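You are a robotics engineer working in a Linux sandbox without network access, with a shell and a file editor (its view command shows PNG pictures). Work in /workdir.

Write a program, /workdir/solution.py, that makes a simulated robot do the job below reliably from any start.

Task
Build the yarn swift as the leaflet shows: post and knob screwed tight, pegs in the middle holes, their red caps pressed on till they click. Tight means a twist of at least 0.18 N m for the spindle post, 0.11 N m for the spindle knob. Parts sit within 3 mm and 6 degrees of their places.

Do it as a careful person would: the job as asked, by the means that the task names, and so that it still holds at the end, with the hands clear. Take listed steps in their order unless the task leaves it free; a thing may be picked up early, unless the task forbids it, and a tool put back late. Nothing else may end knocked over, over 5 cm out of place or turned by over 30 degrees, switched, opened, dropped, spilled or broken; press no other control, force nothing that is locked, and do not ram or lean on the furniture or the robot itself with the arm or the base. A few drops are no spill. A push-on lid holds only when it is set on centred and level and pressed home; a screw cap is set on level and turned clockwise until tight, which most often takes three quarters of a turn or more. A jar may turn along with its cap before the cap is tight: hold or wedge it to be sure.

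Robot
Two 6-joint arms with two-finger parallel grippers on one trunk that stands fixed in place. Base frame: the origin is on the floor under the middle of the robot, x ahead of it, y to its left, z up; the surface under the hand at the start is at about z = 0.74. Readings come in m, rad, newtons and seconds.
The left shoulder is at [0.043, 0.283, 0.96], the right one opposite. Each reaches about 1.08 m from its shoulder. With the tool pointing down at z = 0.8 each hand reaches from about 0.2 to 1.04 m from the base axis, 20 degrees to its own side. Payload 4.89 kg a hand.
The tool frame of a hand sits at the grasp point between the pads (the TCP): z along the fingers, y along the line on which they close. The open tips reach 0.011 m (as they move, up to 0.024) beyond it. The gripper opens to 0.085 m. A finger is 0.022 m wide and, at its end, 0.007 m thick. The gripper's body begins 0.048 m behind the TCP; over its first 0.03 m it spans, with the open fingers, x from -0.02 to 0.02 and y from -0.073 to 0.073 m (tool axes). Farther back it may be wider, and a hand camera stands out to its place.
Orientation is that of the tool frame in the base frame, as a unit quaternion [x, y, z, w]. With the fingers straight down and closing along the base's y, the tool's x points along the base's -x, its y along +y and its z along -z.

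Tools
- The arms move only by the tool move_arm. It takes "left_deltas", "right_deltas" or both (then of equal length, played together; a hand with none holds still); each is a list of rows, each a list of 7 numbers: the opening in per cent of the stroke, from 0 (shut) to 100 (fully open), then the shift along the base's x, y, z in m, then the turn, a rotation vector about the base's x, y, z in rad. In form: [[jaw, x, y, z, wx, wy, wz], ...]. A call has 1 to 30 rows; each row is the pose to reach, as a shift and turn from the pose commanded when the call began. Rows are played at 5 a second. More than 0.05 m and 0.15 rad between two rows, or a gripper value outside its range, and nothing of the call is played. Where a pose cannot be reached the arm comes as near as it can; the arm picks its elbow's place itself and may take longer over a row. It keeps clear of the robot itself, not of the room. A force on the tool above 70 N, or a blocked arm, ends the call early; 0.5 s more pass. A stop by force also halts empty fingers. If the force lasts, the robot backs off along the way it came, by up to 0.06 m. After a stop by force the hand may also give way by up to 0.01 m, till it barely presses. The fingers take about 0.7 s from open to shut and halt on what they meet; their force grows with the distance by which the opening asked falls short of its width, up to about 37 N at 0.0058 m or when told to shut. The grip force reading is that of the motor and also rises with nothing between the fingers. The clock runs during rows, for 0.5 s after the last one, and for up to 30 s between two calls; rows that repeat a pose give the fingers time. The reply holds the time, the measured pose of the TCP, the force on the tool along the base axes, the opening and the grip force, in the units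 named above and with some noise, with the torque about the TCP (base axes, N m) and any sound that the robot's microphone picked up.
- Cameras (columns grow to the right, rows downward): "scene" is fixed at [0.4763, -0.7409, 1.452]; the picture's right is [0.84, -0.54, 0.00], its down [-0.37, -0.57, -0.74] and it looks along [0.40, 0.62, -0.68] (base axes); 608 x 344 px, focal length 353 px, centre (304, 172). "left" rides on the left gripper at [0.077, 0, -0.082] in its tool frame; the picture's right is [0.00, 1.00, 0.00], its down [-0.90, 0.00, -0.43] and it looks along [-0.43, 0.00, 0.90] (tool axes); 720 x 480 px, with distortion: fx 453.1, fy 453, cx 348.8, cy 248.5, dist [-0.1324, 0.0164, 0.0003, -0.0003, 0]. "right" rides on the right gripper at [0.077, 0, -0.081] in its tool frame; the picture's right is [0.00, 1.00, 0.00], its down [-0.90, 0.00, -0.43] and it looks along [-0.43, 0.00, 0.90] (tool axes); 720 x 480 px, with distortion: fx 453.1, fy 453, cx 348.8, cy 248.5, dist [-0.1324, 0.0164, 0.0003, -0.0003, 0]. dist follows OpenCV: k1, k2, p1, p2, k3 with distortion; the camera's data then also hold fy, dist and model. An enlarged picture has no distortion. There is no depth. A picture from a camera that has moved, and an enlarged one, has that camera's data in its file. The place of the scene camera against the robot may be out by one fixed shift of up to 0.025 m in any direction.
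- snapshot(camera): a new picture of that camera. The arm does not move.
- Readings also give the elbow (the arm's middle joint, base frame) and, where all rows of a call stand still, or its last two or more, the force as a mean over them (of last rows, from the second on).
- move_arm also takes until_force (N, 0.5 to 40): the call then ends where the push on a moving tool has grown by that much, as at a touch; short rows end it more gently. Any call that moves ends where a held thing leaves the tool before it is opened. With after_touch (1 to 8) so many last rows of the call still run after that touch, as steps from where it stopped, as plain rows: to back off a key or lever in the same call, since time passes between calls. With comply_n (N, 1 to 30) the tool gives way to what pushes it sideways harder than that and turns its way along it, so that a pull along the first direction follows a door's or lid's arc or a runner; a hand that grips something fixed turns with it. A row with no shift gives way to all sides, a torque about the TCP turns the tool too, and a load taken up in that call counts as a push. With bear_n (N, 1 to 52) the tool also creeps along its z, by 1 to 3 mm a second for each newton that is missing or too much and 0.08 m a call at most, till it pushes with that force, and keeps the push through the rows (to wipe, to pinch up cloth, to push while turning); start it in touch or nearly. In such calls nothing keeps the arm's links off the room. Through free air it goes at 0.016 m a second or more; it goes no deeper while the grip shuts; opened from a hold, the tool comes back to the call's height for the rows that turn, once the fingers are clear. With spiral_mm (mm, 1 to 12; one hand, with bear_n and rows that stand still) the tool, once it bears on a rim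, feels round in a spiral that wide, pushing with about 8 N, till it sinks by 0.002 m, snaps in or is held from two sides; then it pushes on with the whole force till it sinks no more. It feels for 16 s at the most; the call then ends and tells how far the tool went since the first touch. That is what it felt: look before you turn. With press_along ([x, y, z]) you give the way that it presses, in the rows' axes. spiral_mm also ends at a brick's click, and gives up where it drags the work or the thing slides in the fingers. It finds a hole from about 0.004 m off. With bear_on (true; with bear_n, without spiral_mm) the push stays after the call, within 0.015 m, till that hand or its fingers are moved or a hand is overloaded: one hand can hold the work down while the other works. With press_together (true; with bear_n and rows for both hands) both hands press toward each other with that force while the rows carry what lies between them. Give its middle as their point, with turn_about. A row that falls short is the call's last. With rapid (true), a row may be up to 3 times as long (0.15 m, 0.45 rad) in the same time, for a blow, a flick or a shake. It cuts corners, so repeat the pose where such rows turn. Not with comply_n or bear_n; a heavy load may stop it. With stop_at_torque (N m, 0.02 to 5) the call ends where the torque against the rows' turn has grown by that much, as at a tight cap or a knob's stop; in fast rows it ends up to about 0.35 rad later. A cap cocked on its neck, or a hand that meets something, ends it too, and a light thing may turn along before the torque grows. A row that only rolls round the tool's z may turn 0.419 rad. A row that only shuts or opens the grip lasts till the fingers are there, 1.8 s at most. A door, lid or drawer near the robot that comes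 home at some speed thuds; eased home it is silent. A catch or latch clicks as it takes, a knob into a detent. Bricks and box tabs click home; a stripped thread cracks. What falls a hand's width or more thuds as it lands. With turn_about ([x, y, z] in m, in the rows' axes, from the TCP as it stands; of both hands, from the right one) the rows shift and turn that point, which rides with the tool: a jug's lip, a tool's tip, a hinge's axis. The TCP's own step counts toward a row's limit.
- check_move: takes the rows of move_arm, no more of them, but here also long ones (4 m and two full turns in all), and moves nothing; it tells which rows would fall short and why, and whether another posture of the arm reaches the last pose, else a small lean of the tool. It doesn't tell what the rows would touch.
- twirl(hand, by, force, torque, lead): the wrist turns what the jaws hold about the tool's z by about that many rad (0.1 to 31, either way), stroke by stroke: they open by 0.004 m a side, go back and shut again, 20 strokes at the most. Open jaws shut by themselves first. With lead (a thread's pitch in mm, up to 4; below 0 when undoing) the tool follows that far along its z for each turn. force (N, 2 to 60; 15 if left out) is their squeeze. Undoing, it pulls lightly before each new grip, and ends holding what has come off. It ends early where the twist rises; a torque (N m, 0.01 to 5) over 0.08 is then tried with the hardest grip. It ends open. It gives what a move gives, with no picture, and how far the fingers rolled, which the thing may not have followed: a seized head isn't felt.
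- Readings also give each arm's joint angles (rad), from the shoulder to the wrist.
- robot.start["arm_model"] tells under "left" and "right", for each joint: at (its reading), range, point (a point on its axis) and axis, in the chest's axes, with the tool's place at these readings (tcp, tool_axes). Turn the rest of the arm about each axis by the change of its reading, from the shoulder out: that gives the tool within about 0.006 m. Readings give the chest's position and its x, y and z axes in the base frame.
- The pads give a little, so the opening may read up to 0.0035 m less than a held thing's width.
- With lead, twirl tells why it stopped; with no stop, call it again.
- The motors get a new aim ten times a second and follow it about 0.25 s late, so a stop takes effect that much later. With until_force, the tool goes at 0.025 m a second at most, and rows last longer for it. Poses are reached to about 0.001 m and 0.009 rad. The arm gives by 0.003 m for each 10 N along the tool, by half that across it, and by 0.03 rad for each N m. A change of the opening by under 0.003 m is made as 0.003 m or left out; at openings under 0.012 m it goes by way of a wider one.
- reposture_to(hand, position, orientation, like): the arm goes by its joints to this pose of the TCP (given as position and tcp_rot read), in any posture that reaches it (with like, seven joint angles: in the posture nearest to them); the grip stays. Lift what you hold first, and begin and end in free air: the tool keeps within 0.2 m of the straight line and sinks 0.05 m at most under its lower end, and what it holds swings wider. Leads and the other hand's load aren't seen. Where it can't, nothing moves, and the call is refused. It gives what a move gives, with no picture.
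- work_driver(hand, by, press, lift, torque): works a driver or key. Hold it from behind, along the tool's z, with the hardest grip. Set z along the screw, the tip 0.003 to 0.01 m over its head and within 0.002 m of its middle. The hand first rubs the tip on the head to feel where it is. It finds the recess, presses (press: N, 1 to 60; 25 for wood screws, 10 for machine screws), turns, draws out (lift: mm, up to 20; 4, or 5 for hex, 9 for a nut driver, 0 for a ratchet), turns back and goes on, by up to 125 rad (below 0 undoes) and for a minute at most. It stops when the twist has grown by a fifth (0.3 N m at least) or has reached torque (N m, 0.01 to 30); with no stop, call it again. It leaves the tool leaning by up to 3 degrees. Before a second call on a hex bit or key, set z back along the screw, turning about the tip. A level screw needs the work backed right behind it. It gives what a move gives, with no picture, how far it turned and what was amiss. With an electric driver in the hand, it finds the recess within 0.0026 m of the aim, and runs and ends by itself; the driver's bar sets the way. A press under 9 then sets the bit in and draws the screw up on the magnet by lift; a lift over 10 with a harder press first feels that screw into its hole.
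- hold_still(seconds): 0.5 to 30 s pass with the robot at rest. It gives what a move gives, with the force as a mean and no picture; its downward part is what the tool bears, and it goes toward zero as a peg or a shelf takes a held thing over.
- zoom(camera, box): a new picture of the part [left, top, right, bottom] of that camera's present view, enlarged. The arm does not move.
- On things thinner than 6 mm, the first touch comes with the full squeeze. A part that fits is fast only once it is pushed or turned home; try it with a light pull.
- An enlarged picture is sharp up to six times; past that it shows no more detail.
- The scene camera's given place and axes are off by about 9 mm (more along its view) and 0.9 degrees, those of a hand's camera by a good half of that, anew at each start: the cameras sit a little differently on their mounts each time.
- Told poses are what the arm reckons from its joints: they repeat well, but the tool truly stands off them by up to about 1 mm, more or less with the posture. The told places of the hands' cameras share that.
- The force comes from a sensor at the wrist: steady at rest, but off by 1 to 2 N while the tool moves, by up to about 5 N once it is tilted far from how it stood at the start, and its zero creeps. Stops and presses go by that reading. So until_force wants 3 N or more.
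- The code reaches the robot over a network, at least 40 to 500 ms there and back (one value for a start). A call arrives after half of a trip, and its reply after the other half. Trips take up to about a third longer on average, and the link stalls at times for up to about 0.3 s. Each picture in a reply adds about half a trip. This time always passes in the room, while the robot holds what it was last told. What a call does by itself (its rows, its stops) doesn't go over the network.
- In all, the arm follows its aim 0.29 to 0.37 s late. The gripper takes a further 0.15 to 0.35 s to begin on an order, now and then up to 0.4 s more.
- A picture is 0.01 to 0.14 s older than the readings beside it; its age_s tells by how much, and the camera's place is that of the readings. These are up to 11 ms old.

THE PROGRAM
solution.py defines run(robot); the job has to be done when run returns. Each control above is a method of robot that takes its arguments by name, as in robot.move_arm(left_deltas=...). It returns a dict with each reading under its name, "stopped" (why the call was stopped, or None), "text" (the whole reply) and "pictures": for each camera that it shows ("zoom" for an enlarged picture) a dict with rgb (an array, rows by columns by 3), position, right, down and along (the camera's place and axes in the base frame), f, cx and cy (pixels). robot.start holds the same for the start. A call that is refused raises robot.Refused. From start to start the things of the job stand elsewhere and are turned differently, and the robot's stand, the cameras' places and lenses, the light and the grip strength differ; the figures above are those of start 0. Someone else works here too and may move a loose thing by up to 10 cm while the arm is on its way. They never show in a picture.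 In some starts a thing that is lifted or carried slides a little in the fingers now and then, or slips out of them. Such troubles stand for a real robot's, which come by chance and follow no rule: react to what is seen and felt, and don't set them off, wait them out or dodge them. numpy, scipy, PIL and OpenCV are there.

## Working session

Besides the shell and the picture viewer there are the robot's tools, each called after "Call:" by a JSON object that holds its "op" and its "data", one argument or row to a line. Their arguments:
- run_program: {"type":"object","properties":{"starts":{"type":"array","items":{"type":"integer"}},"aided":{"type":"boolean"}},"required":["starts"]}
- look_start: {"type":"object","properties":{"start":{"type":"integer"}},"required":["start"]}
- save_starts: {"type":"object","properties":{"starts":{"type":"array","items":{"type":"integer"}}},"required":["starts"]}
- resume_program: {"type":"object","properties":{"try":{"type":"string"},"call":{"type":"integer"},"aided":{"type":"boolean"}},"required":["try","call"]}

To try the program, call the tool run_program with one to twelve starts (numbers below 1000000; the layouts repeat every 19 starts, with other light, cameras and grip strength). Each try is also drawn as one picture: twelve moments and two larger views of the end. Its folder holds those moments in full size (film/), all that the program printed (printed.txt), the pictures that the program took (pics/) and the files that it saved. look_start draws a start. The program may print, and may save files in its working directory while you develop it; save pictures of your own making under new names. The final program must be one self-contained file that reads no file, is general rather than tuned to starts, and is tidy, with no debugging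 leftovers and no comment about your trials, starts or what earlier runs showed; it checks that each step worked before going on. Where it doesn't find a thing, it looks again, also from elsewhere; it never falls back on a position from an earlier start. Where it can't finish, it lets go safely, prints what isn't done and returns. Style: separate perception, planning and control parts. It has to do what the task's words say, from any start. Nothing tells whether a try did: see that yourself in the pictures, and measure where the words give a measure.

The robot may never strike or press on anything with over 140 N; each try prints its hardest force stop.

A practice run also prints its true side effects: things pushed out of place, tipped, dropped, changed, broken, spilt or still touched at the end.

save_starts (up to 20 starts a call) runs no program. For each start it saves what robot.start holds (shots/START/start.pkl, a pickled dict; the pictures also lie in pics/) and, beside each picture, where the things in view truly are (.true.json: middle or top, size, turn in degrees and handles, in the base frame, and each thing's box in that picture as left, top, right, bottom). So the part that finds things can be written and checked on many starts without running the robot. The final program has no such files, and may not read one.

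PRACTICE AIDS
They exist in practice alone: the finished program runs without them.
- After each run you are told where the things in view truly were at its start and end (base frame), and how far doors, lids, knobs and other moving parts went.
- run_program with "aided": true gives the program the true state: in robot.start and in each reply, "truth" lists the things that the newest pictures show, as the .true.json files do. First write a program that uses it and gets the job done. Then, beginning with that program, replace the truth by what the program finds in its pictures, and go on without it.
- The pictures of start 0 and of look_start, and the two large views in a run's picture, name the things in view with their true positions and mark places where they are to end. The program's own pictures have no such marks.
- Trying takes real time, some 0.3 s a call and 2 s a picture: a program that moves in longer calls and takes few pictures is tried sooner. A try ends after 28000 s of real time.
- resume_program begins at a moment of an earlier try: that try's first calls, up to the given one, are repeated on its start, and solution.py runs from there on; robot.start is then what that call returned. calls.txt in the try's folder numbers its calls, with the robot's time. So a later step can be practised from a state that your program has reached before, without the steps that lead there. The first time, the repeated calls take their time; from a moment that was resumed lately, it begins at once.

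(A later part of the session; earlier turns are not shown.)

```bash
cd /workdir && sed -n 480,950p src/c_planning.py
```

```text
            return
        if share_in_sight(hover_over(arm, tool, HOVER), points, room.solids) < in_sight:
            continue
        load = placed_spheres(part.kind, inverse(grasp.tool)) if lifted else np.empty((0, 4))
        cost += descent_cost(arm, room, tool, grasp.opening, HOVER, load)
        if cost < np.inf:
            yield cost, arm, grasp


def best_goal(arm, room, grasp, goals, rise):
    """The cost and pose of the best of the goals for a part in this grasp; goals come with costs of their own."""
    options = [(posture_cost(arm, goal @ grasp.tool) + cost, goal) for goal, cost in goals]
    best = (np.inf, None)
    for cost, goal in sorted(options, key=lambda option: option[0])[:16]:
        if cost >= best[0] - 0.1:
            break
        tool = shifted(goal @ grasp.tool, UP * grasp.drop)
        cost += descent_cost(arm, room, tool, grasp.width + RELEASE_PLAY, rise)
        best = min(best, (cost, goal), key=lambda option: option[0])
    return best


@dataclass
class Move:
    """One part goes to a goal: into a seat, or without one to another place on the table."""
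    part: Part
    arm: Arm
    grasp: Grasp
    goal: np.ndarray
    cost: float
    seat: Seat = None
    drag: list = None       # the part's poses on its way, where it is not lifted
    partner: "Move" = None      # what the other hand does: press at the same time, or take the part over


def cheapest(moves):
    return min((move for move in moves if move is not None and move.cost < np.inf),
               key=lambda move: move.cost, default=None)


def plan_move(options, room, part, goals, rise, seat=None):
    """The best move that joins one of the ways to take a part with one of the goals, or None."""
    best, since = None, 0
    for cost, arm, grasp in options:
        if best is None or cost < best.cost - 0.2:
            placing, goal = best_goal(arm, room, grasp, goals, rise)
            best = cheapest([best, Move(part, arm, grasp, goal, cost + placing, seat)])
        since += best is not None
        if since > 40:
            break
    return best


# --------------------------------------------------------------------------------------
# Choosing the next move
# --------------------------------------------------------------------------------------

WALLS = [box((0.2, -1.0, 0.5), (1.6, -0.82, 2.0)), box((1.38, -1.0, 0.5), (1.6, 1.0, 2.0))]


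def stretch(arm, point, reach=0.86):
    """How far a point lies beyond the arm's easy reach with the fingers down."""
    return max(0.0, np.linalg.norm(point[:2] - arm.shoulder[:2]) - reach)


def seat_spheres(seats, site):
    return np.vstack([placed_spheres(seat.kind, site @ seat.place) for seat in seats])


@dataclass
class Planner:
    """Decides from the scene what to move next, with which arm and to where."""

    scene: Scene
    arms: list
    failed: list = field(default_factory=list)      # the tool's poses in grasps that have led to trouble
    spared: list = field(default_factory=list)      # solids in which nothing may be put down

    def room(self, without=(), more=()):
        return Room(self.scene.solids(without) + WALLS + list(more), self.scene.table_edge, self.failed)

    def seat_for(self, part):
        return next(seat for seat in self.scene.seats if seat.kind == part.kind and seat.part is None)

    def built_before(self, seat, rotor):
        """The solids of all that has yet to be built before a seat has its turn, for a pose of the swift's arms."""
        earlier = self.scene.seats[:self.scene.seats.index(seat)]
        return [solid for other in earlier if other.part is None
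                for solid in Part(other.kind, (rotor if other.turns else self.scene.base) @ other.place).solids()]

    def supposing(self, offset=np.zeros(3), angle=0.0):
        """A planner for a copy of the scene in which the swift is shifted and its arms are turned."""
        scene = copy.deepcopy(self.scene)
        scene.move_swift(shifted(scene.base, offset), shifted(scene.rotor @ upright(0, 0, 0, angle), offset))
        return replace(self, scene=scene)

    def site_cost(self, site, overhang=-0.01):
        """How hard it is for the hands to reach a swift at a pose; its foot may pass the table's edge by an overhang."""
        if seat_spheres(self.scene.seats[:2], site)[:, 0].min() < self.scene.table_edge - overhang:
            return np.inf
        peg_arm = min(self.arms, key=lambda arm: np.linalg.norm(arm.shoulder - self.scene.one("rack").frame[:3, 3]))
        holes = sorted(to_world(site, HOLE_PLACES), key=lambda hole: -hole[1])
        return 12 * (sum(stretch(arm, site[:3, 3]) for arm in self.arms) + max(stretch(peg_arm, hole) for hole in holes)
                     + max(stretch(arm, hole, 0.84) for arm, hole in zip(np.repeat(self.arms, 2), holes)))

    def choose_site(self):
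        """The pose of the swift: in easy reach, clear of what is fixed, with few parts in the way."""
        scene = self.scene
        bars = [seat for seat in scene.seats if seat.kind in BARS]
        movable = [part for part in scene.in_state("loose") if part.kind not in ("washer", "peg")]
        fixed = scene.solids(movable)
        best = (np.inf, None)
        for x, y, yaw in itertools.product(np.arange(0.11, 0.2, 0.015) + scene.table_edge, np.arange(-0.12, 0.11, 0.02),
                                           np.radians([30, 45, 60, 120, 135, 150])):
            site = upright(x, y, yaw=yaw)
            cost = self.site_cost(site)
            if cost < best[0]:
                cost += 40 * (0.07 - clearance(seat_spheres(bars, site), fixed, 0.07))
                cost += 0.25 * sum(clearance(seat_spheres(bars[:2], site), part.solids()) < 0.025
                                   for part in movable if part.kind != "lower base")
                best = min(best, (cost, site), key=lambda option: option[0])
        return best[1]

    def to_seat(self, part, seat, options=None, room=None):
        """The best way to put a part into a seat, or None; options are the ways to take it."""
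        room = room or self.room([part])
        options = options or picks(self.arms, room, part, grasps_to_seat(part))
        place = shifted(self.scene.place_of(seat), UP * (8 * MM if part.kind == "washer" else 0))
        goals = [(twin, flat_distance(part.frame, place)) for twin in twins(part.kind, place)]
        return plan_move(options, room, part, goals, seat.entry + 0.02, seat)

    def handy_at(self, part, frame):
        """Tell whether a part could go from this pose into its seat when its turn comes."""
        seat, there = self.seat_for(part), Part(part.kind, frame)
        room = self.room([part], self.built_before(seat, self.scene.rotor))
        if stands(there) or part.kind == "peg":
            options = itertools.islice(picks(self.arms, room, there, grasps_to_seat(there)), 40)
            return any(self.to_seat(there, seat, [option], room) for option in options)
        options = itertools.islice(picks(self.arms, room, there, from_above(toppled_grasps(there))), 10)
        goals = [(twin, 0.0) for twin in twins(part.kind, upright(*frame[:2, 3]))]
        return any(plan_move([option], room, there, goals, HOVER) for option in options)

    def keep_off(self, part):
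        """What a part that is put by has to keep away from: the other things and the swift's ground."""
        bar = box((-ARM_LENGTH / 2, -BASE_WIDTH / 2, 0), (ARM_LENGTH / 2, BASE_WIDTH / 2, 0.1))
        ground = [bar.placed(site @ upright(0, 0, 0, yaw))
                  for site in (self.scene.base, self.scene.site) for yaw in (0, np.pi / 2)]
        return self.scene.solids([part]) + ground + self.spared

    def free_spots(self, part, poses_at, options):
        """Poses to put a part by in, with their costs, the best first; poses_at gives those for an x and y."""
        solids, edge, arms = self.keep_off(part), self.scene.table_edge, {arm for _, arm, _ in options}
        spots = []
        for x, y in itertools.product(np.arange(edge + 0.04, 0.96, 0.03), np.arange(-0.66, 0.7, 0.03)):
            reach = min(stretch(arm, np.array([x, y])) for arm in arms)
            for frame in poses_at(x, y) if reach < 0.02 else []:
                spheres = placed_spheres(part.kind, frame)
                margin = spheres[:, 0].min() - edge
                gap = clearance(spheres, solids, 0.06) if margin > 0.015 else 0
                if gap > 0.02:
                    distance = np.linalg.norm((x, y) - part.frame[:2, 3])
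                    spots.append((frame, 2 * distance + 30 * reach + 25 * (0.06 - gap) + 8 * max(0, 0.07 - margin)))
        return sorted(spots, key=lambda spot: spot[1])

    def to_spot(self, part, options, spots):
        """The best way to lift a part to one of some spots from which it can be taken further, or None."""
        handy = (spot for spot in spots[:150] if self.handy_at(part, spot[0]))
        while some := list(itertools.islice(handy, 6)):
            goals = [(twin, cost) for frame, cost in some for twin in twins(part.kind, frame)]
            if move := plan_move(options, self.room([part]), part, goals, HOVER):
                return move
        return None

    def put_by(self, part, options=None):
        """The best way to lift a part to a handier place, or None; one that cannot be stood up is laid on its side."""
        def standing(x, y):
            return [upright(x, y, yaw=yaw) for yaw in (np.arange(6) * np.pi / 6 if part.kind in BARS else [0.0])]

        def on_its_side(x, y):
            return [resting(part.kind, x, y, yaw, np.pi / 2) for yaw in np.arange(8) * np.pi / 4]

        def ways(grasps):
            return options or list(itertools.islice(picks(self.arms, self.room([part]), part, grasps), 60))

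        move, grasps = None, grasps_to_table(part)
        if righting := ways(from_above(grasps)):
            holes = [(hole, 0.0) for hole in self.scene.stores("peg")]
            move = self.to_spot(part, righting, holes if part.kind == "peg" else self.free_spots(part, standing, righting))
        if move is None and not stands(part) and part.kind not in BARS and (turning := ways(grasps)):
            move = self.to_spot(part, turning, self.free_spots(part, on_its_side, turning))
        return move

    def put_back(self, arm, part, grasp):
        """A way to get a held part out of the hand: to where it came from, or to some free place; or None."""
        options, goals = [(0.0, arm, grasp)], [(twin, 0.0) for twin in twins(part.kind, part.origin)]
        return plan_move(options, self.room(), part, goals, HOVER) or self.put_by(part, options)

    def drag(self, part):
        """The shortest way to pull a bar over the table to a handier place, or None."""
        room, solids = self.room([part]), self.keep_off(part)
        options = list(itertools.islice(picks(self.arms, room, part, grasps_to_drag(part), lifted=False), 12))
        least = min(0.008, clearance(placed_spheres(part.kind, part.frame), room.solids) - MM)
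        shifts = itertools.product((0.04, 0.07, 0.11, 0.16, 0.22), (0, 0.25, -0.25, 0.5, -0.5), np.arange(12) * np.pi / 6)
        for length, yaw, direction in sorted(shifts, key=lambda shift: shift[0] + 0.15 * abs(shift[1])) if options else []:
            goal = shifted(part.frame @ upright(0, 0, 0, yaw), length * heading(direction))
            way, spheres = line_between(part.frame, goal, 0.015, 0.06), placed_spheres(part.kind, goal)
            if (spheres[:, 0].min() < self.scene.table_edge - 0.02 or clearance(spheres, solids) < 0.025
                    or any(clearance(placed_spheres(part.kind, frame), room.solids) < least for frame in way)
                    or not self.handy_at(part, goal)):
                continue
            for cost, arm, grasp in options:
                if free_way(arm, room, grasp, way):
                    return Move(part, arm, grasp, goal, cost, drag=way)
        return None

    def nudge(self, part):
        """The shortest way to push a part with shut fingers to where there is room to take it, or None."""
        room, spheres = self.room([part]), placed_spheres(part.kind, part.frame)
        axis = long_axis(part.kind, part.frame)
        directions = np.arctan2(axis[1], axis[0]) + np.pi / 8 * np.array([0, 8, *range(1, 8), *range(9, 16)])
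        for length, direction in itertools.product((0.04, 0.07, 0.11), directions):
            offset = length * heading(direction)
            if (any(runs_into(spheres, offset, [solid], 2 * MM) for solid in room.solids)
                    or (spheres[:, 0] + offset[0]).min() < self.scene.table_edge + 0.03):
                continue
            way = line_between(part.frame, shifted(part.frame, (length + 0.012) * heading(direction)), 0.015)
            options = itertools.islice(picks(self.arms, room, part, pushes(part, direction), lifted=False), 8)
            cost, arm, grasp = next((option for option in options if free_way(option[1], room, option[2], way)), [None] * 3)
            if grasp is not None and self.would_free(part, push=offset):
                return Move(part, arm, grasp, way[-1], cost, drag=way)
        return None

    def ways_to_take_over(self, part, giver, grasp):
        """Poses in which one hand can hold a bar up for the other, each with the other's arm and grasp."""
        taker = next(arm for arm in self.arms if arm is not giver)
        held_up = [pose((x, 0, 1.1), turn(UP, yaw) @ turn((0, 1, 0), pitch)) for x in (0.55, 0.65)
                   for yaw in np.arange(12) * np.pi / 6 for pitch in (1.2, -1.2, np.pi / 2, -np.pi / 2, 1.95, -1.95)]
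        options = [(posture_cost(giver, frame @ grasp.tool), frame) for frame in held_up]
        options = [(cost + posture_cost(taker, frame @ second.tool) + second.cost, frame, second)
                   for cost, frame in options if cost < 1.2
                   for second in upright_grasps(part.kind, (0.6, -0.6), BAR_OFFSETS)[::-1] if second.opening > second.width + 0.012]
        for cost, frame, second in sorted((option for option in options if option[0] < np.inf), key=lambda option: option[0]):
            giving, taking = frame @ grasp.tool, frame @ second.tool
            room, bar = self.room([part]), placed_spheres(part.kind, frame)
            if clearance(bar, room.solids) < 0.02 or path_cost(giver, room, [giving, drawn_back(giving)], grasp.opening) > 0:
                continue
            bodies = [arm_as_solids(giver, giver.posture(tool), grasp.opening) for tool in (giving, drawn_back(giving))]
            if (path_cost(taker, self.room([part], sum(bodies, [])), [taking, drawn_back(taking)], second.opening) == 0
                    and clearance(bar, link_solids(giver, giver.posture(giving)) + link_solids(taker, taker.posture(taking))) > 0.015):
                yield frame, taker, second

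    def hand_over(self, part):
        """The way to turn an overturned bar up by passing it from hand to hand, or None."""
        tried = []
        for cost, arm, grasp in itertools.islice(picks(self.arms, self.room([part]), part, toppled_grasps(part)), 30):
            for frame, taker, second in itertools.islice(self.ways_to_take_over(part, arm, grasp), 2):
                if (taker, second) not in tried and (partner := self.put_by(part, [(0.0, taker, second)])):
                    return Move(part, arm, grasp, frame, cost, partner=partner)
                tried.append((taker, second))
        return None

    def shift(self, part):
        if part.kind not in BARS:
            return self.put_by(part)
        if part.frame[2, 2] < 0.7:
            return self.hand_over(part)
        return self.put_by(part) or (self.drag(part) if stands(part) else None)

    def arms_at(self, rotor):
        """The solids of all that turns on the spindle, for a pose of the swift's arms."""
        return [solid for seat in self.scene.built(True) for solid in Part(seat.kind, rotor @ seat.place).solids()]

    def spin(self, angle):
        """A way to nudge the swift's arms round with open fingers astride one of them, or None."""
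        seats = self.scene.built(True)
        parts = [seat.part for seat in seats]
        rotors = turns_of(self.scene.rotor, 0, angle)
        around = self.scene.solids(self.scene.in_state("built"))
        if any(clearance(seat_spheres(seats, rotor), around) < 5 * MM for rotor in rotors[1:]):
            return None
        after = self.room(parts, self.arms_at(rotors[-1]))
        for radius, seat in itertools.product((0.185, 0.075), seats[:2]):
            grasps = upright_grasps(seat.kind, TILTS, (radius, -radius))
            for cost, arm, grasp in picks(self.arms, self.room([seat.part]), seat.part, grasps, lifted=False):
                beyond = angle + np.sign(angle) * (grasp.opening - grasp.width) / 2 / (radius + FINGER_HALF_WIDTH)
                way = [rotor @ seat.place for rotor in turns_of(self.scene.rotor, 0, beyond) + rotors[-1:]]
                tools = drag_tools(grasp, way)
                if (path_cost(arm, self.room(parts), tools, grasp.opening)
                        + descent_cost(arm, after, tools[-1], grasp.opening, HOVER) < np.inf):
                    return Move(seat.part, arm, grasp, way[-1], cost, seat, way)
        return None

    def align_arms(self, allowed):
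        """The move that turns the swift's arms back over its foot, or None."""
        askew = wrap(yaw_of(self.scene.rotor) - yaw_of(self.scene.base), np.pi)
        return self.spin(np.clip(-askew, -0.8, 0.8)) if abs(askew) > allowed else None

    def swift_spheres(self):
        return np.vstack([placed_spheres(part.kind, part.frame) for part in self.scene.in_state("built")])

    def in_the_way(self, offset):
        """The things that the swift would meet on a shift over the table."""
        spheres = self.swift_spheres()
        return [part for part in self.scene.in_state("loose") + self.scene.in_state("fixed")
                if runs_into(spheres, offset, part.solids(), 8 * MM)]

    def tow(self, offset):
        """The next move for shifting the whole swift, or None: of a thing in its way, or of the swift itself.

        It is pulled by the uppermost part that is fast on its axis.
        """
        built, met = self.scene.in_state("built"), self.in_the_way(offset)
        if (any(part.state == "fixed" for part in met)
                or runs_into(self.swift_spheres(), offset, self.room(self.scene.parts).solids, 0.02)):
            return None
        if met:
            spared = [solid.placed(pose(offset)) for part in built for solid in part.solids()]
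            moves = [replace(self, spared=spared).shift(part) for part in met]
            return moves[0] if all(moves) else None
        seat = [seat for seat in self.scene.built(False) if seat.fast and seat.kind not in ("washer", "spacer")][-1]
        way = line_between(seat.part.frame, shifted(seat.part.frame, offset), 0.015)
        options = picks(self.arms, self.room([seat.part]), seat.part, grasps_to_tow(seat.part), lifted=False, in_sight=0)
        for cost, arm, grasp in itertools.islice(options, 20):
            if free_way(arm, self.room(built), grasp, way):
                return Move(seat.part, arm, grasp, way[-1], cost, seat, way)
        return None

    def offsets_aside(self, lengths):
        """Shifts of the swift; those that are short, meet nothing and keep it in reach come first."""
        offsets = [length * heading(i * np.pi / 8) for length in lengths for i in range(16) if self.scene.built(False)]
        costs = [self.site_cost(shifted(self.scene.base, offset), 0.03) + 10 * np.linalg.norm(offset)
                 + len(self.in_the_way(offset)) for offset in offsets]
        return [offsets[i] for i in np.argsort(costs) if costs[i] < np.inf]

    def way_home(self):
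        """A move toward getting a swift that stands aside back to its site, or None."""
        offset = (self.scene.site - self.scene.base)[:3, 3]
        if np.linalg.norm(offset) < 0.03 or not self.scene.built(False):
            return None
        home = self.supposing(offset)
        for part, same in zip(self.scene.parts, home.scene.parts):
            if part.state == "loose" and home.covered(same) and not self.covered(part):
                return self.shift(part)
        return self.tow(offset)

    def covered(self, part, rotor=None):
        """Tell whether the swift would keep the hands from a part when its turn comes, with its arms at a pose."""
        rotor = self.scene.rotor if rotor is None else rotor
        coming = self.built_before(self.seat_for(part), rotor)
        room = self.room([part] + [seat.part for seat in self.scene.built(True)], coming + self.arms_at(rotor))
        return not any(picks(self.arms, room, part, grasps_to_table(part)))

    def would_free(self, part, push=np.zeros(3), **change):
        """Tell whether a part could be taken after a push, a shift of the swift or a turn of its arms."""
        then = self.supposing(**change)
        same = then.scene.parts[self.scene.parts.index(part)]
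        same.frame = shifted(same.frame, push)
        return bool(then.to_seat(same, then.seat_for(same)) or then.shift(same))

    def ways_to_free(self, part):
        """Moves that make a part handier, the simplest first; None stands for one that cannot be made."""
        yield self.shift(part)
        angles = (0.0, 0.4, -0.75, -0.4, 0.75) if self.scene.built(True) else ()
        for angle in sorted(angles, key=abs)[1:]:
            if self.would_free(part, angle=angle):
                yield self.spin(angle)
        spheres = placed_spheres(part.kind, part.frame)
        gaps = [(clearance(spheres, other.solids(), 0.1), other) for other in self.scene.in_state("loose")
                if other is not part and other.kind != "washer" and not (other.kind == "peg" and stands(other))]
        near = [pair for pair in sorted(gaps, key=lambda pair: pair[0]) if pair[0] < 0.1]
        for gap, other in near:
            yield replace(self, spared=[solid.grown(gap) for solid in part.solids()]).shift(other)
        if self.scene.built(False) and clearance(self.swift_spheres(), part.solids(), 0.1) < 0.1:
            for offset in self.offsets_aside((0.045, 0.07, 0.10)):
                if part not in self.in_the_way(offset) and any(self.would_free(part, offset=offset, angle=angle)
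                                                               for angle in angles[::2] or [0.0]):
                    yield self.tow(offset)
        yield self.nudge(part)
        yield from (self.nudge(other) for gap, other in near if gap < 0.02)

    def free_up(self, part):
        if move := next(filter(None, self.ways_to_free(part)), None):
            return move
        raise Trouble(f"there is no way to take the {part.kind}")

    def uncover(self, kind):
        """The move that pulls the swift aside from whatever leans on it or lies under it."""
        at_home = flat_distance(self.scene.base, self.scene.site) < 0.03
        for offset in self.offsets_aside((0.07, 0.10)) if at_home else ():
            if move := self.tow(offset):
                return move
        raise Trouble(f"a {kind} is missing")

    def clear_ground(self, seat):
        """A move that has to come before a seat is filled, or None.

        The foot needs its ground, the arms must not cover what is still needed, and they have to
        stand over the foot so that it bears the push on the caps.
        """
        scene = self.scene
        loose = [part for part in scene.in_state("loose") if part.kind != seat.kind or part.kind not in BARS]
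        if seat in scene.seats[:2]:
            foot = seat_spheres([other for other in scene.seats[:2] if other.part is None], scene.base)
            for part in loose:
                if clearance(foot, part.solids()) < 0.02:
                    return self.free_up(part)
        askew = wrap(yaw_of(scene.rotor) - yaw_of(scene.base), np.pi)
        if seat.kind == "lower arm" or abs(askew) > 0.2:
            for part in loose:
                if part.kind not in BARS and self.covered(part, scene.base) and (move := self.shift(part)):
                    return move
        if seat.kind not in ("peg", "cap"):
            return None
        return self.align_arms(0.2 if any(other.kind == "peg" for other in scene.built(True)) else 0.045)

    def ways_to(self, seat, arms, obstacles=()):
        """Moves that bring a hand to the part that sits in a seat, the easiest first."""
        room = self.room([seat.part], obstacles)
        for cost, arm, grasp in picks(arms, room, seat.part, grasps_to_seat(seat.part), lifted=False):
            yield Move(seat.part, arm, grasp, seat.part.frame, cost, seat)

    def pressing(self, seat):
        """The move that presses a cap and the opposite one with both hands, which keeps the arms level; or None."""
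        opposite = max(self.scene.steps[-1], key=lambda other: flat_distance(other.place, seat.place))
        left, right = sorted((seat, opposite), key=lambda one: -one.part.frame[1, 3])
        for move in itertools.islice(self.ways_to(left, self.arms[:1]), 20):
            tool = move.grasp.at(left.part.frame)
            taken = [solid.grown(0.025) for stop in (tool, hover_over(move.arm, tool, HOVER))
                     for solid in arm_as_solids(move.arm, move.arm.posture(stop), move.grasp.opening)]
            if partner := next(self.ways_to(right, self.arms[1:], taken), None):
                return replace(move, partner=partner)
        return None

    def fastening(self, seat):
        """The move that screws down or presses home what already sits in a seat."""
        move = (self.pressing(seat) or self.way_home()) if seat.kind == "cap" else None
        if move := move or next(self.ways_to(seat, self.arms), None) or self.way_home():
            return move
        raise Trouble(f"there is no way to get at the {seat.kind}")

    def next_move(self):
        """The move that takes the job on, or None when it is done."""
        unfinished = self.scene.open_seats()
        if not unfinished:
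            return self.align_arms(0.075)
        seats = [seat for seat in unfinished if seat.part is None]
        if not seats:
            return self.fastening(min(unfinished, key=lambda seat: seat.presses))
        parts = [part for part in self.scene.all_of(seats[0].kind) if part.state == "loose"]
        if not parts:
            return self.uncover(seats[0].kind)
        return (self.clear_ground(seats[0]) or cheapest(self.to_seat(part, seat) for part in parts for seat in seats)
                or self.way_home() or self.free_up(parts[0]))


def free_way(arm, room, grasp, way):
    """Tell whether a hand can take a part along a way over the table and leave it at the end."""
    tools = drag_tools(grasp, way)
    return (path_cost(arm, room, tools, grasp.width)
            + descent_cost(arm, room, tools[-1], min(grasp.opening, grasp.width + RELEASE_PLAY), HOVER) < np.inf)


def turns_of(frame, start, end):
    """A frame turned about its own z from one angle to another, in small steps."""
    return [frame @ upright(0, 0, 0, yaw) for yaw in np.linspace(start, end, int(abs(end - start) / 0.04) + 2)]


def drag_tools(grasp, way):
    """The tool's poses that take a bar along a way over the table; a lean is given up bit by bit."""
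    tip = change_between(np.eye(4), grasp.tip)
    return [frame @ changed(np.eye(4), tip * share) @ grasp.tool for frame, share in zip(way, np.linspace(1, 0, len(way)))]
```

```bash
cd /workdir && cat exp/drops.py exp/force.py exp/p49.py; echo ----; cat dev/sv.py dev/st.py dev/sim.py dev/lg.sh dev/dbg.py dev/ed.py
```

```text
IDS={(0.4992, 0.2551, 1.0432): 3, (0.6921, 0.3006, 1.0252): 8, (0.5437, 0.2438, 1.0471): 5, (0.5903, 0.2462, 1.0219): 17, (0.5943, 0.2752, 0.9908): 9, (0.5412, 0.1468, 0.9932): 2, (0.5416, 0.2444, 1.0048): 11, (0.5859, 0.2091, 1.0055): 13, (0.5386, 0.1538, 1.0029): 6, (0.5295, 0.1835, 0.9833): 14, (0.6062, 0.3241, 1.0221): 7, (0.5489, 0.2252, 0.9833): 0, (0.7186, 0.2938, 0.984): 10, (0.5495, 0.3877, 1.0318): 18, (0.578, 0.1692, 1.0576): 15, (0.5934, 0.2955, 1.0583): 12, (0.5848, 0.3085, 0.9825): 16, (0.59, 0.262, 1.0895): 4, (0.5793, 0.2382, 1.0303): 1}
# practice only: open the fingers during a carry.  PLAN[start] = [(kind, n-th carry, share of the way or 'lean')]
_follow=Hand.follow; _count={}
def follow(self,stops):
    if self.load is not None:
        k=self.load.kind; _count[k]=_count.get(k,0)+1
        for kind,n,how in PLAN.get(IDS.get(tuple(self.link.robot.start['left_position'])),[]):
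            if kind==k and n==_count[k]:
                note('INJECT',kind,how); keep=self.opening
                if how=='lean':
                    p=self.pads; a=self.load.frame[:3,0]
                    for s in (1,-1):
                        t=pose(p+UP*.02,turn(a,s*1.1))@shifted(self.aim,-p)
                        if self.arm.posture(t,.1) is not None: break
                    self.slide(t); self.opening=.085; self.play([self.aim]*4); self.opening=keep
                    self.slide(shifted(self.aim,UP*.05))
                elif isinstance(how,tuple):
                    W=Hand.shop; c=W.scene; r,a,z=how; d=heading(yaw_of(c.base)+a) if r>0 else 0
                    spots=[c.base[:3,3]+r*heading(yaw_of(c.base)+np.pi/4+i*np.pi/2+a) for i in range(4)] if r>0 else [c.one('rack').frame[:3,3]+(a,-r,0)]
                    p=min(spots,key=lambda p:np.linalg.norm(p-self.load.frame[:3,3])); p[2]=z
                    _count[k]+=100; W.travel(self,shifted(self.aim,p-self.load.frame[:3,3])); _count[k]-=100
                    self.opening=keep+.018; self.play([self.aim]*4); self.set_jaws(keep)
                else:
                    way=stops[:1]+[q for a,b in zip(stops,stops[1:]) for q in self.arm.sweep(a,b,.02,.08)]; i=int(len(way)*how)
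                    if i>18: self.play([self.arm.tool(q) for q in way[:i-18]])
                    tools=[self.arm.tool(q) for q in way[max(i-18,0):i+6]]; rows=self.rows(tools)
                    for r in rows[self.side+'_deltas'][-6:]: r[0]=min(100,r[0]+20)
                    self.arrive(self.link.call('move_arm',**rows),tools)
                    self.set_jaws(keep)
                self.play([self.aim]*4)
    return _follow(self,stops)
Hand.follow=follow
# practice only: forced tows, shoves and nudges.  FORCE[start] = [(action, kind of the open seat, seats of that kind still open, part kind)]
_init=Workshop.__init__
def init(self,robot): _init(self,robot); Hand.shop=self
Workshop.__init__=init
_next=Planner.next_move; _done=set(); _shove=[]
def next_move(self):
    c=self.scene; seats=[s for s in c.open_seats() if s.part is None]
    for job in FORCE.get(IDS.get(tuple(Hand.shop.link.robot.start['left_position'])),[]):
        act,kind,n,what=job
        if job in _done or not seats or seats[0].kind!=kind or len(seats)>n: continue
        if act=='nudge':
            ps=[p for p in c.all_of(what) if p.state=='loose' and (what!='peg' or not stands(p))]
            if not ps: continue
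            _done.add(job); m=self.nudge(ps[0])
        elif act=='home': _done.add(job); m=self.way_home()
        else:
            _done.add(job); m=next((self.tow(o) for o in self.offsets_aside((.06,)) if not self.in_the_way(o) and self.tow(o)),None)
            if m and act=='shove': _shove.append(1)
        note('FORCE',job,m is not None and (m.goal-m.part.frame)[:2,3])
        if m: return m
    return _next(self)
Planner.next_move=next_move
_drag=Builder.drag
def drag(self,hand,move):
    if not _shove: return _drag(self,hand,move)
    _shove.clear(); c=self.scene; keep=c.base,c.rotor; self.survey=lambda:None
    _drag(self,hand,move); del self.survey; self.park(hand); note('SHOVED to',c.base[:2,3]*1000); c.move_swift(*keep)
Builder.drag=drag
PLAN={0:[('cap',2,(.06,0,.87))],1:[('lower base',1,'lean')],2:[('peg',3,.5)],3:[('upper arm',1,'lean')],4:[('knob',1,(.06,0,.86))],6:[('cap',1,'lean'),('knob',1,'lean')],
 7:[('peg',2,(-.035,0.0,.80))],8:[('washer',2,(.05,0,.86))],15:[('lower arm',1,.4)],16:[('upper base',2,.4)],9:[('spacer',1,(.05,0,.84))]}
FORCE={0:[('nudge','lower base',1,'post')],5:[('nudge','lower base',1,'knob'),('tow','spacer',1,''),('shove','peg',3,'')],7:[('nudge','peg',4,'peg')],
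 8:[('tow','cap',4,''),('home','cap',2,'')],9:[('shove','post',1,''),('nudge','knob',1,'cap')],3:[('tow','knob',1,'')]}
----
# offline survey views
exec(open('/workdir/dev/st.py').read())
from at import pics
_st=pickle.load(open('/workdir/shots/0/start.pkl','rb'))
def _cam(side):
    v=View(_st['pictures'][side]); t=pose(_st[side+'_position'],Rotation.from_quat(_st[side+'_tcp_rot']).as_matrix()); return inverse(t)@v.told
def states(run): return sorted(int(f.split('_')[-1][:-2]) for f in glob.glob(f'/workdir/runs/{run}/state_*.z'))
def zoom_side(run,c):
    l=[x for x in open(f'/workdir/runs/{run}/log.txt') if ' PICK ' in x and int(x.split()[0])<=c]
    return 'left' if l and ' left ' in l[-1] else 'right'
def views(run,a,b,w=None,width=.085):
    w=w or state(run,states(run)[0]); out=[]
    calls={int(l.split()[0]):l for l in open(f'/workdir/runs/{run}/calls.txt') if l[0].isdigit()}
    for c,f in pics(run,a,b):
        name=f.split('/')[-1]; side='left' if 'left' in name else 'right' if 'right' in name else zoom_side(run,c)
        p=load_pic(f); v=View(p,w.hands[side].mount); 
        if p.get('dist') is not None:
            tool=v.told@inverse(_cam(side)); v.fingers=[s.placed(tool) for s in finger_solids(width)]
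        v.call=c; out.append(v)
    return out
PAL=np.array([[0,0,0],[40,110,60],[255,0,0],[255,220,0],[120,60,20],[240,190,110],[255,255,255],[130,130,150],[255,0,255]])
def topimg(top,path='/tmp/a.png',k=2):
    im=(top.shares@PAL).astype(np.uint8)[::-1,::-1]; cv2.imwrite(path,cv2.resize(im[...,::-1],None,fx=k,fy=k,interpolation=cv2.INTER_NEAREST))
# offline: load a saved state with a stub robot
exec(open('/workdir/dev/dbg.py').read())
exec(open('/workdir/exp/note.py').read())
def note(*a): print(*a)
class Stub:
    Refused=Exception
    def __init__(s):
        s.start=pickle.load(open('/workdir/shots/0/start.pkl','rb'))
def state(run,call):
    return load_state(Stub(),base64.b64encode(open(f'/workdir/runs/{run}/state_{call}.z','rb').read()))
# planning-only continuation from a saved state: sim.py RUN:CALL ...
exec(open('/workdir/dev/sv.py').read())
from draw import draw
def play(P,limit=30,until=None):
    s=P.scene; out=[]
    for _ in range(limit):
        t=time.time()
        try: m=P.next_move()
        except Trouble as e: out.append('!!'+str(e)); return False,out
        if m is None: return True,out
        built=m.part.state=='built'; tl=lambda fr,g:round(float(np.arccos(np.clip(-(fr@g.tool)[2,2],-1,1))),1); dt=time.time()-t; dt=f' {dt:.0f}s' if dt>8 else ''
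        if m.drag and built and m.seat.turns: s.move_swift(s.base,m.goal@inverse(m.seat.place)); out.append('spin'+dt)
        elif m.drag and built: o=(m.goal-m.part.frame)[:3,3]; s.shift_swift(o); out.append(f'TOW({m.part.kind} {o[:2].round(2)}){dt}')
        elif built:
            m.seat.fast=True
            if m.partner: m.partner.seat.fast=True
            elif m.part.kind=='cap': out.append('SINGLE')
        elif m.seat:
            s.fill(m.seat,m.part); m.seat.fast=m.part.kind!='cap'
            if m.part is until: out.append('seat'+dt); return True,out
            if m.cost>3: out.append(f'({m.part.kind} {m.cost:.1f})')
        else:
            out.append(f'{m.part.kind} {("drag" if m.grasp.width else "NUDGE"+str((m.goal-m.part.frame)[:2,3].round(2))) if m.drag else "hand" if m.partner else "by"} {tl(m.part.frame,m.grasp)}>{tl(m.goal,m.grasp)}{dt}')
            m.part.frame=(m.partner or m).goal
    return False,out+['!!LOOP']
def job(spec):
    run,c=spec.split(':'); w=state(run,int(c)); t=time.time(); ok,out=play(w.planner)
    print(spec,ok,f'{time.time()-t:.0f}s',' | '.join(out),flush=True)
if __name__=='__main__' and 'sim.py' in sys.argv[0]:
    from multiprocessing import Pool
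    with Pool(2) as Q: Q.map(job,sys.argv[1:],1)
#!/bin/bash
# lg.sh RUN FROM TO : log lines between two calls
awk -v a=$2 -v b=$3 '$1>=a && $1<=b' /workdir/runs/$1/log.txt | grep -v "${4:-check\|  firm\|slid?}" | cut -c1-150
import sys,glob,pickle,os; sys.path[:0]=['/workdir','/workdir/dev']
from tools import load_pic,montage
for _f in sorted(glob.glob('/workdir/src/[a-e]_*.py')): exec(compile(open(_f).read(),_f,'exec'))
np.set_printoptions(suppress=True,precision=2,linewidth=200)
def overlay(v,members,frame,obs=(),col=(0,0,255),im=None):
    im=v.rgb.copy() if im is None else im
    _,px,n=visible_edges(v,members,frame,obs)
    for p in px: cv2.circle(im,(int(round(p[0]*16)),int(round(p[1]*16))),20,col,-1,cv2.LINE_AA,4)
    return im
def edit(p,pairs):
    p='/workdir/'+p; s=open(p).read()
    for a,b in pairs:
        if isinstance(a,tuple):
            assert s.count(a[0])==1,(p,a[0],s.count(a[0]))
            i=s.index(a[0]); j=s.index(a[1],i+1) if a[1] else len(s); s=s[:i]+b+s[j:]
        else:
            assert s.count(a)==1,(p,a,s.count(a)); s=s.replace(a,b)
    open(p,'w').write(s)
```

```bash
cd /workdir && dev/lg.sh 049_start0 45 85 | head -50; ls runs/049_start0/*.z | tr '\n' ' '; echo; dev/lg.sh 049_start7 425 470 | head -50; ls runs/049_start7/*.z | tr '\n' ' '; echo; dev/lg.sh 049_start8 290 345 | head -40;  ls runs/049_start8/*.z | tr '\n' ' '
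```

```text
52 left [ 3.36  4.19 -2.56  0.17  4.38  0.97] [array([860.56, 258.56, 755.36]), array([800.36, 258.64, 755.49])] 0.801
52  found? lower base [0.86 0.07 0.74] [0. 0. 1.] 0.81 805
52  found? upper base [0.73 0.01 0.74] [0. 0. 1.] 0.768 530
52   other pose lower arm 0.74 935 0.671 897 [0.82 0.45 0.76] [ 0.  0. -1.]
52  found? lower arm [0.82 0.45 0.74] [0. 0. 1.] 0.74 935
52  found? upper arm [ 0.92 -0.45  0.74] [0. 0. 1.] 0.815 958
52  small cap 0.81
52  found? cap [ 0.95 -0.14  0.74] [0. 0. 1.] 0.857 161
52  small cap 0.752
52  found? cap [ 0.79 -0.26  0.74] [0. 0. 1.] 0.825 171
52  small cap 0.713
52  found? cap [ 0.72 -0.23  0.74] [0. 0. 1.] 0.838 179
52  small cap 0.691
52  found? cap [ 0.67 -0.19  0.74] [0. 0. 1.] 0.862 94
52  small knob 0.887
52  found? knob [0.99 0.03 0.74] [0. 0. 1.] 0.86 279
52  small spacer 0.86
52  found? spacer [0.95 0.25 0.74] [0. 0. 1.] 0.901 282
52  small post 0.717
52   other pose post 0.279 262 0.743 311 [0.66 0.33 0.75] [-1.  0.  0.]
52  found? post [0.66 0.33 0.75] [-1.  0.  0.] 0.743 311
52 site [ 0.73 -0.08] 1.047
52 STATE 107
52 FORCE ('nudge', 'lower base', 1, 'post') [ 0.01 -0.05]
52 PICK post by left 0.0 0.261 [0.66 0.33 0.75] [ 0.1   0.59  1.88  0.   -0.   -1.74]
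55 inspect post [0.67 0.08 0.  ] 0.932 280
57  down None [ 0.35  0.02 -0.3 ]
58  dragged None [-0.5  0.3 -0.1]
79  small post 0.873
79   other pose post 0.113 479 0.212 514 [0.96 0.24 0.75] [-1.  0.  0.]
79   other pose post 0.212 514 0.153 503 [0.94 0.25 0.74] [-0.01  0.01  1.  ]
79  found? post [0.96 0.24 0.75] [-1.  0.  0.] 0.212 514
79  small post 0.715
79   other pose post 0.184 375 0.623 146 [0.8  0.44 0.75] [-1.  0.  0.]
79  found? post [0.8  0.44 0.75] [-1.  0.  0.] 0.623 146
79 survey lost []
79 STATE 179
79 PICK upper base by right 0.0 0.764 [0.73 0.01 0.74] [ 0.4   0.94  1.17  0.    0.   -0.92]
82 inspect upper base [-0.59  0.99  0.  ] 0.734 192
82   or [0. 0. 1.] 0.74 192
84  down None [ 0.25 -0.3   0.04]
85  closed 40.0 [-1.3 -0.1  0.6]
runs/049_start0/state_119.z runs/049_start0/state_135.z runs/049_start0/state_160.z runs/049_start0/state_176.z runs/049_start0/state_201.z runs/049_start0/state_219.z runs/049_start0/state_244.z runs/049_start0/state_258.z runs/049_start0/state_284.z runs/049_start0/state_298.z runs/049_start0/state_324.z runs/049_start0/state_52.z runs/049_start0/state_79.z runs/049_start0/state_93.z 
425 in hand peg [-0.14 -0.32  0.   -0.   -0.15  0.23] 0.976 164
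426 swift False [0.75 0.63 0.  ] 0.006 0.704 365
426 swift True [0.69 0.31 0.  ] -0.002 0.841 384
427 seat peg [0.07 0.07 0.35] 1.0 61
430  lowered [0.17 0.04 0.95] [-0.5 -0.7  0.2] [-0.03 -0.01  0.03]
432 in hand peg [ 0.23  0.11 -0.   -0.    0.57  0.23] 0.879 124
436 inspect peg [0.23 0.35 0.  ] 0.863 278
436 STATE 1127
436 PICK peg seat right 0.0 0.208 [ 0.85 -0.29  0.76] [0.   0.91 1.07 0.   0.   0.  ]
439 inspect peg [0.11 0.   0.  ] 0.982 280
441  down None [0.14 0.02 0.3 ]
442  closed 14.9 [-0.2 -0.1  0.8]
445 in hand peg [-0.35 -0.72  0.   -0.    2.1   0.22] 0.987 157
445 INJECT peg (-0.035, 0.0, 0.8)
448 TROUBLE the peg left the right hand
448 STATE 1157
468 swift False [-0.47  0.03  0.  ] -0.006 0.64 870
468 swift True [ 0.08 -0.17  0.  ] -0.001 0.741 2189
468   there? peg 0.114 405 5 24
468   there? peg 0.153 373 7 30
468  small peg 0.594
468   other pose peg 0.419 210 0.42 193 [ 0.71 -0.18  0.75] [-1.  0.  0.]
468   other pose peg 0.419 210 0.41 295 [ 0.72 -0.18  0.78] [-0.92  0.01 -0.4 ]
468  found? peg [ 0.71 -0.19  0.75] [-1.  0.  0.] 0.419 210
468  small peg 0.548
468   other pose peg 0.408 76 0.446 92 [0.79 0.01 0.75] [-1.  0.  0.]
468   other pose peg 0.446 92 0.5 84 [ 0.78 -0.06  0.75] [-0.98 -0.    0.22]
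468  found? peg [0.79 0.01 0.75] [-1.  0.  0.] 0.446 92
468  small peg 0.425
468   other pose peg 0.342 363 0.364 321 [ 0.9  -0.28  0.75] [-1.  0.  0.]
468   other pose peg 0.342 363 0.375 397 [ 0.9  -0.27  0.76] [-0.99 -0.   -0.14]
468  found? peg [ 0.91 -0.27  0.75] [-1.  0.  0.] 0.342 363
468   there? peg 0.156 403 12 24
468   there? peg 0.079 214 5 12
468   there? peg 0.144 418 8 24
468 survey lost ['peg']
runs/049_start7/state_105.z runs/049_start7/state_130.z runs/049_start7/state_148.z runs/049_start7/state_222.z runs/049_start7/state_240.z runs/049_start7/state_258.z runs/049_start7/state_282.z runs/049_start7/state_307.z runs/049_start7/state_326.z runs/049_start7/state_402.z runs/049_start7/state_411.z runs/049_start7/state_436.z runs/049_start7/state_448.z runs/049_start7/state_490.z runs/049_start7/state_513.z runs/049_start7/state_52.z runs/049_start7/state_537.z runs/049_start7/state_586.z runs/049_start7/state_626.z runs/049_start7/state_666.z runs/049_start7/state_706.z runs/049_start7/state_71.z runs/049_start7/state_746.z runs/049_start7/state_795.z runs/049_start7/state_809.z runs/049_start7/state_828.z runs/049_start7/state_84.z 
292  lowered [ 0.63  0.58 12.57] [ 0.8 -0.2  1.3] [0.05 0.16 0.05]
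293  SPIRAL [ 1.96  2.12 -2.3 ] [ 0.2 -0.5  0.9] [0.02 0.09 0.05]
297 inspect upper arm [0.01 0.73 0.  ] 0.846 240
297 STATE 710
297 PICK washer seat left 0.0 1.586 [0.86 0.26 0.76] [-0.03  0.99  1.05  0.    0.   -0.03]
300 inspect washer [0.06 0.02 0.  ] 0.979 94
302  down None [0.45 0.11 0.11]
303  closed 28.0 [0.3 0.  0.2]
305 in hand washer [-0.52  0.86  0.    0.   -0.    0.01] 0.941 68
305 INJECT washer (0.05, 0, 0.86)
308   HEARD move_arm thud 
309 TROUBLE the washer left the left hand
309 STATE 746
329 swift False [ 1.01 -0.67  0.  ] -0.001 0.558 747
329 swift True [-0.29  0.51  0.  ] -0.048 0.517 2164
329   there? washer 0.201 289 0 36
329   there? washer 0.312 237 0 30
329   there? washer 0.185 222 0 27
329 survey lost ['washer']
runs/049_start8/state_101.z runs/049_start8/state_124.z runs/049_start8/state_141.z runs/049_start8/state_214.z runs/049_start8/state_232.z runs/049_start8/state_249.z runs/049_start8/state_272.z runs/049_start8/state_297.z runs/049_start8/state_309.z runs/049_start8/state_351.z runs/049_start8/state_401.z runs/049_start8/state_441.z runs/049_start8/state_481.z runs/049_start8/state_52.z runs/049_start8/state_521.z runs/049_start8/state_561.z runs/049_start8/state_601.z runs/049_start8/state_69.z runs/049_start8/state_83.z 
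```

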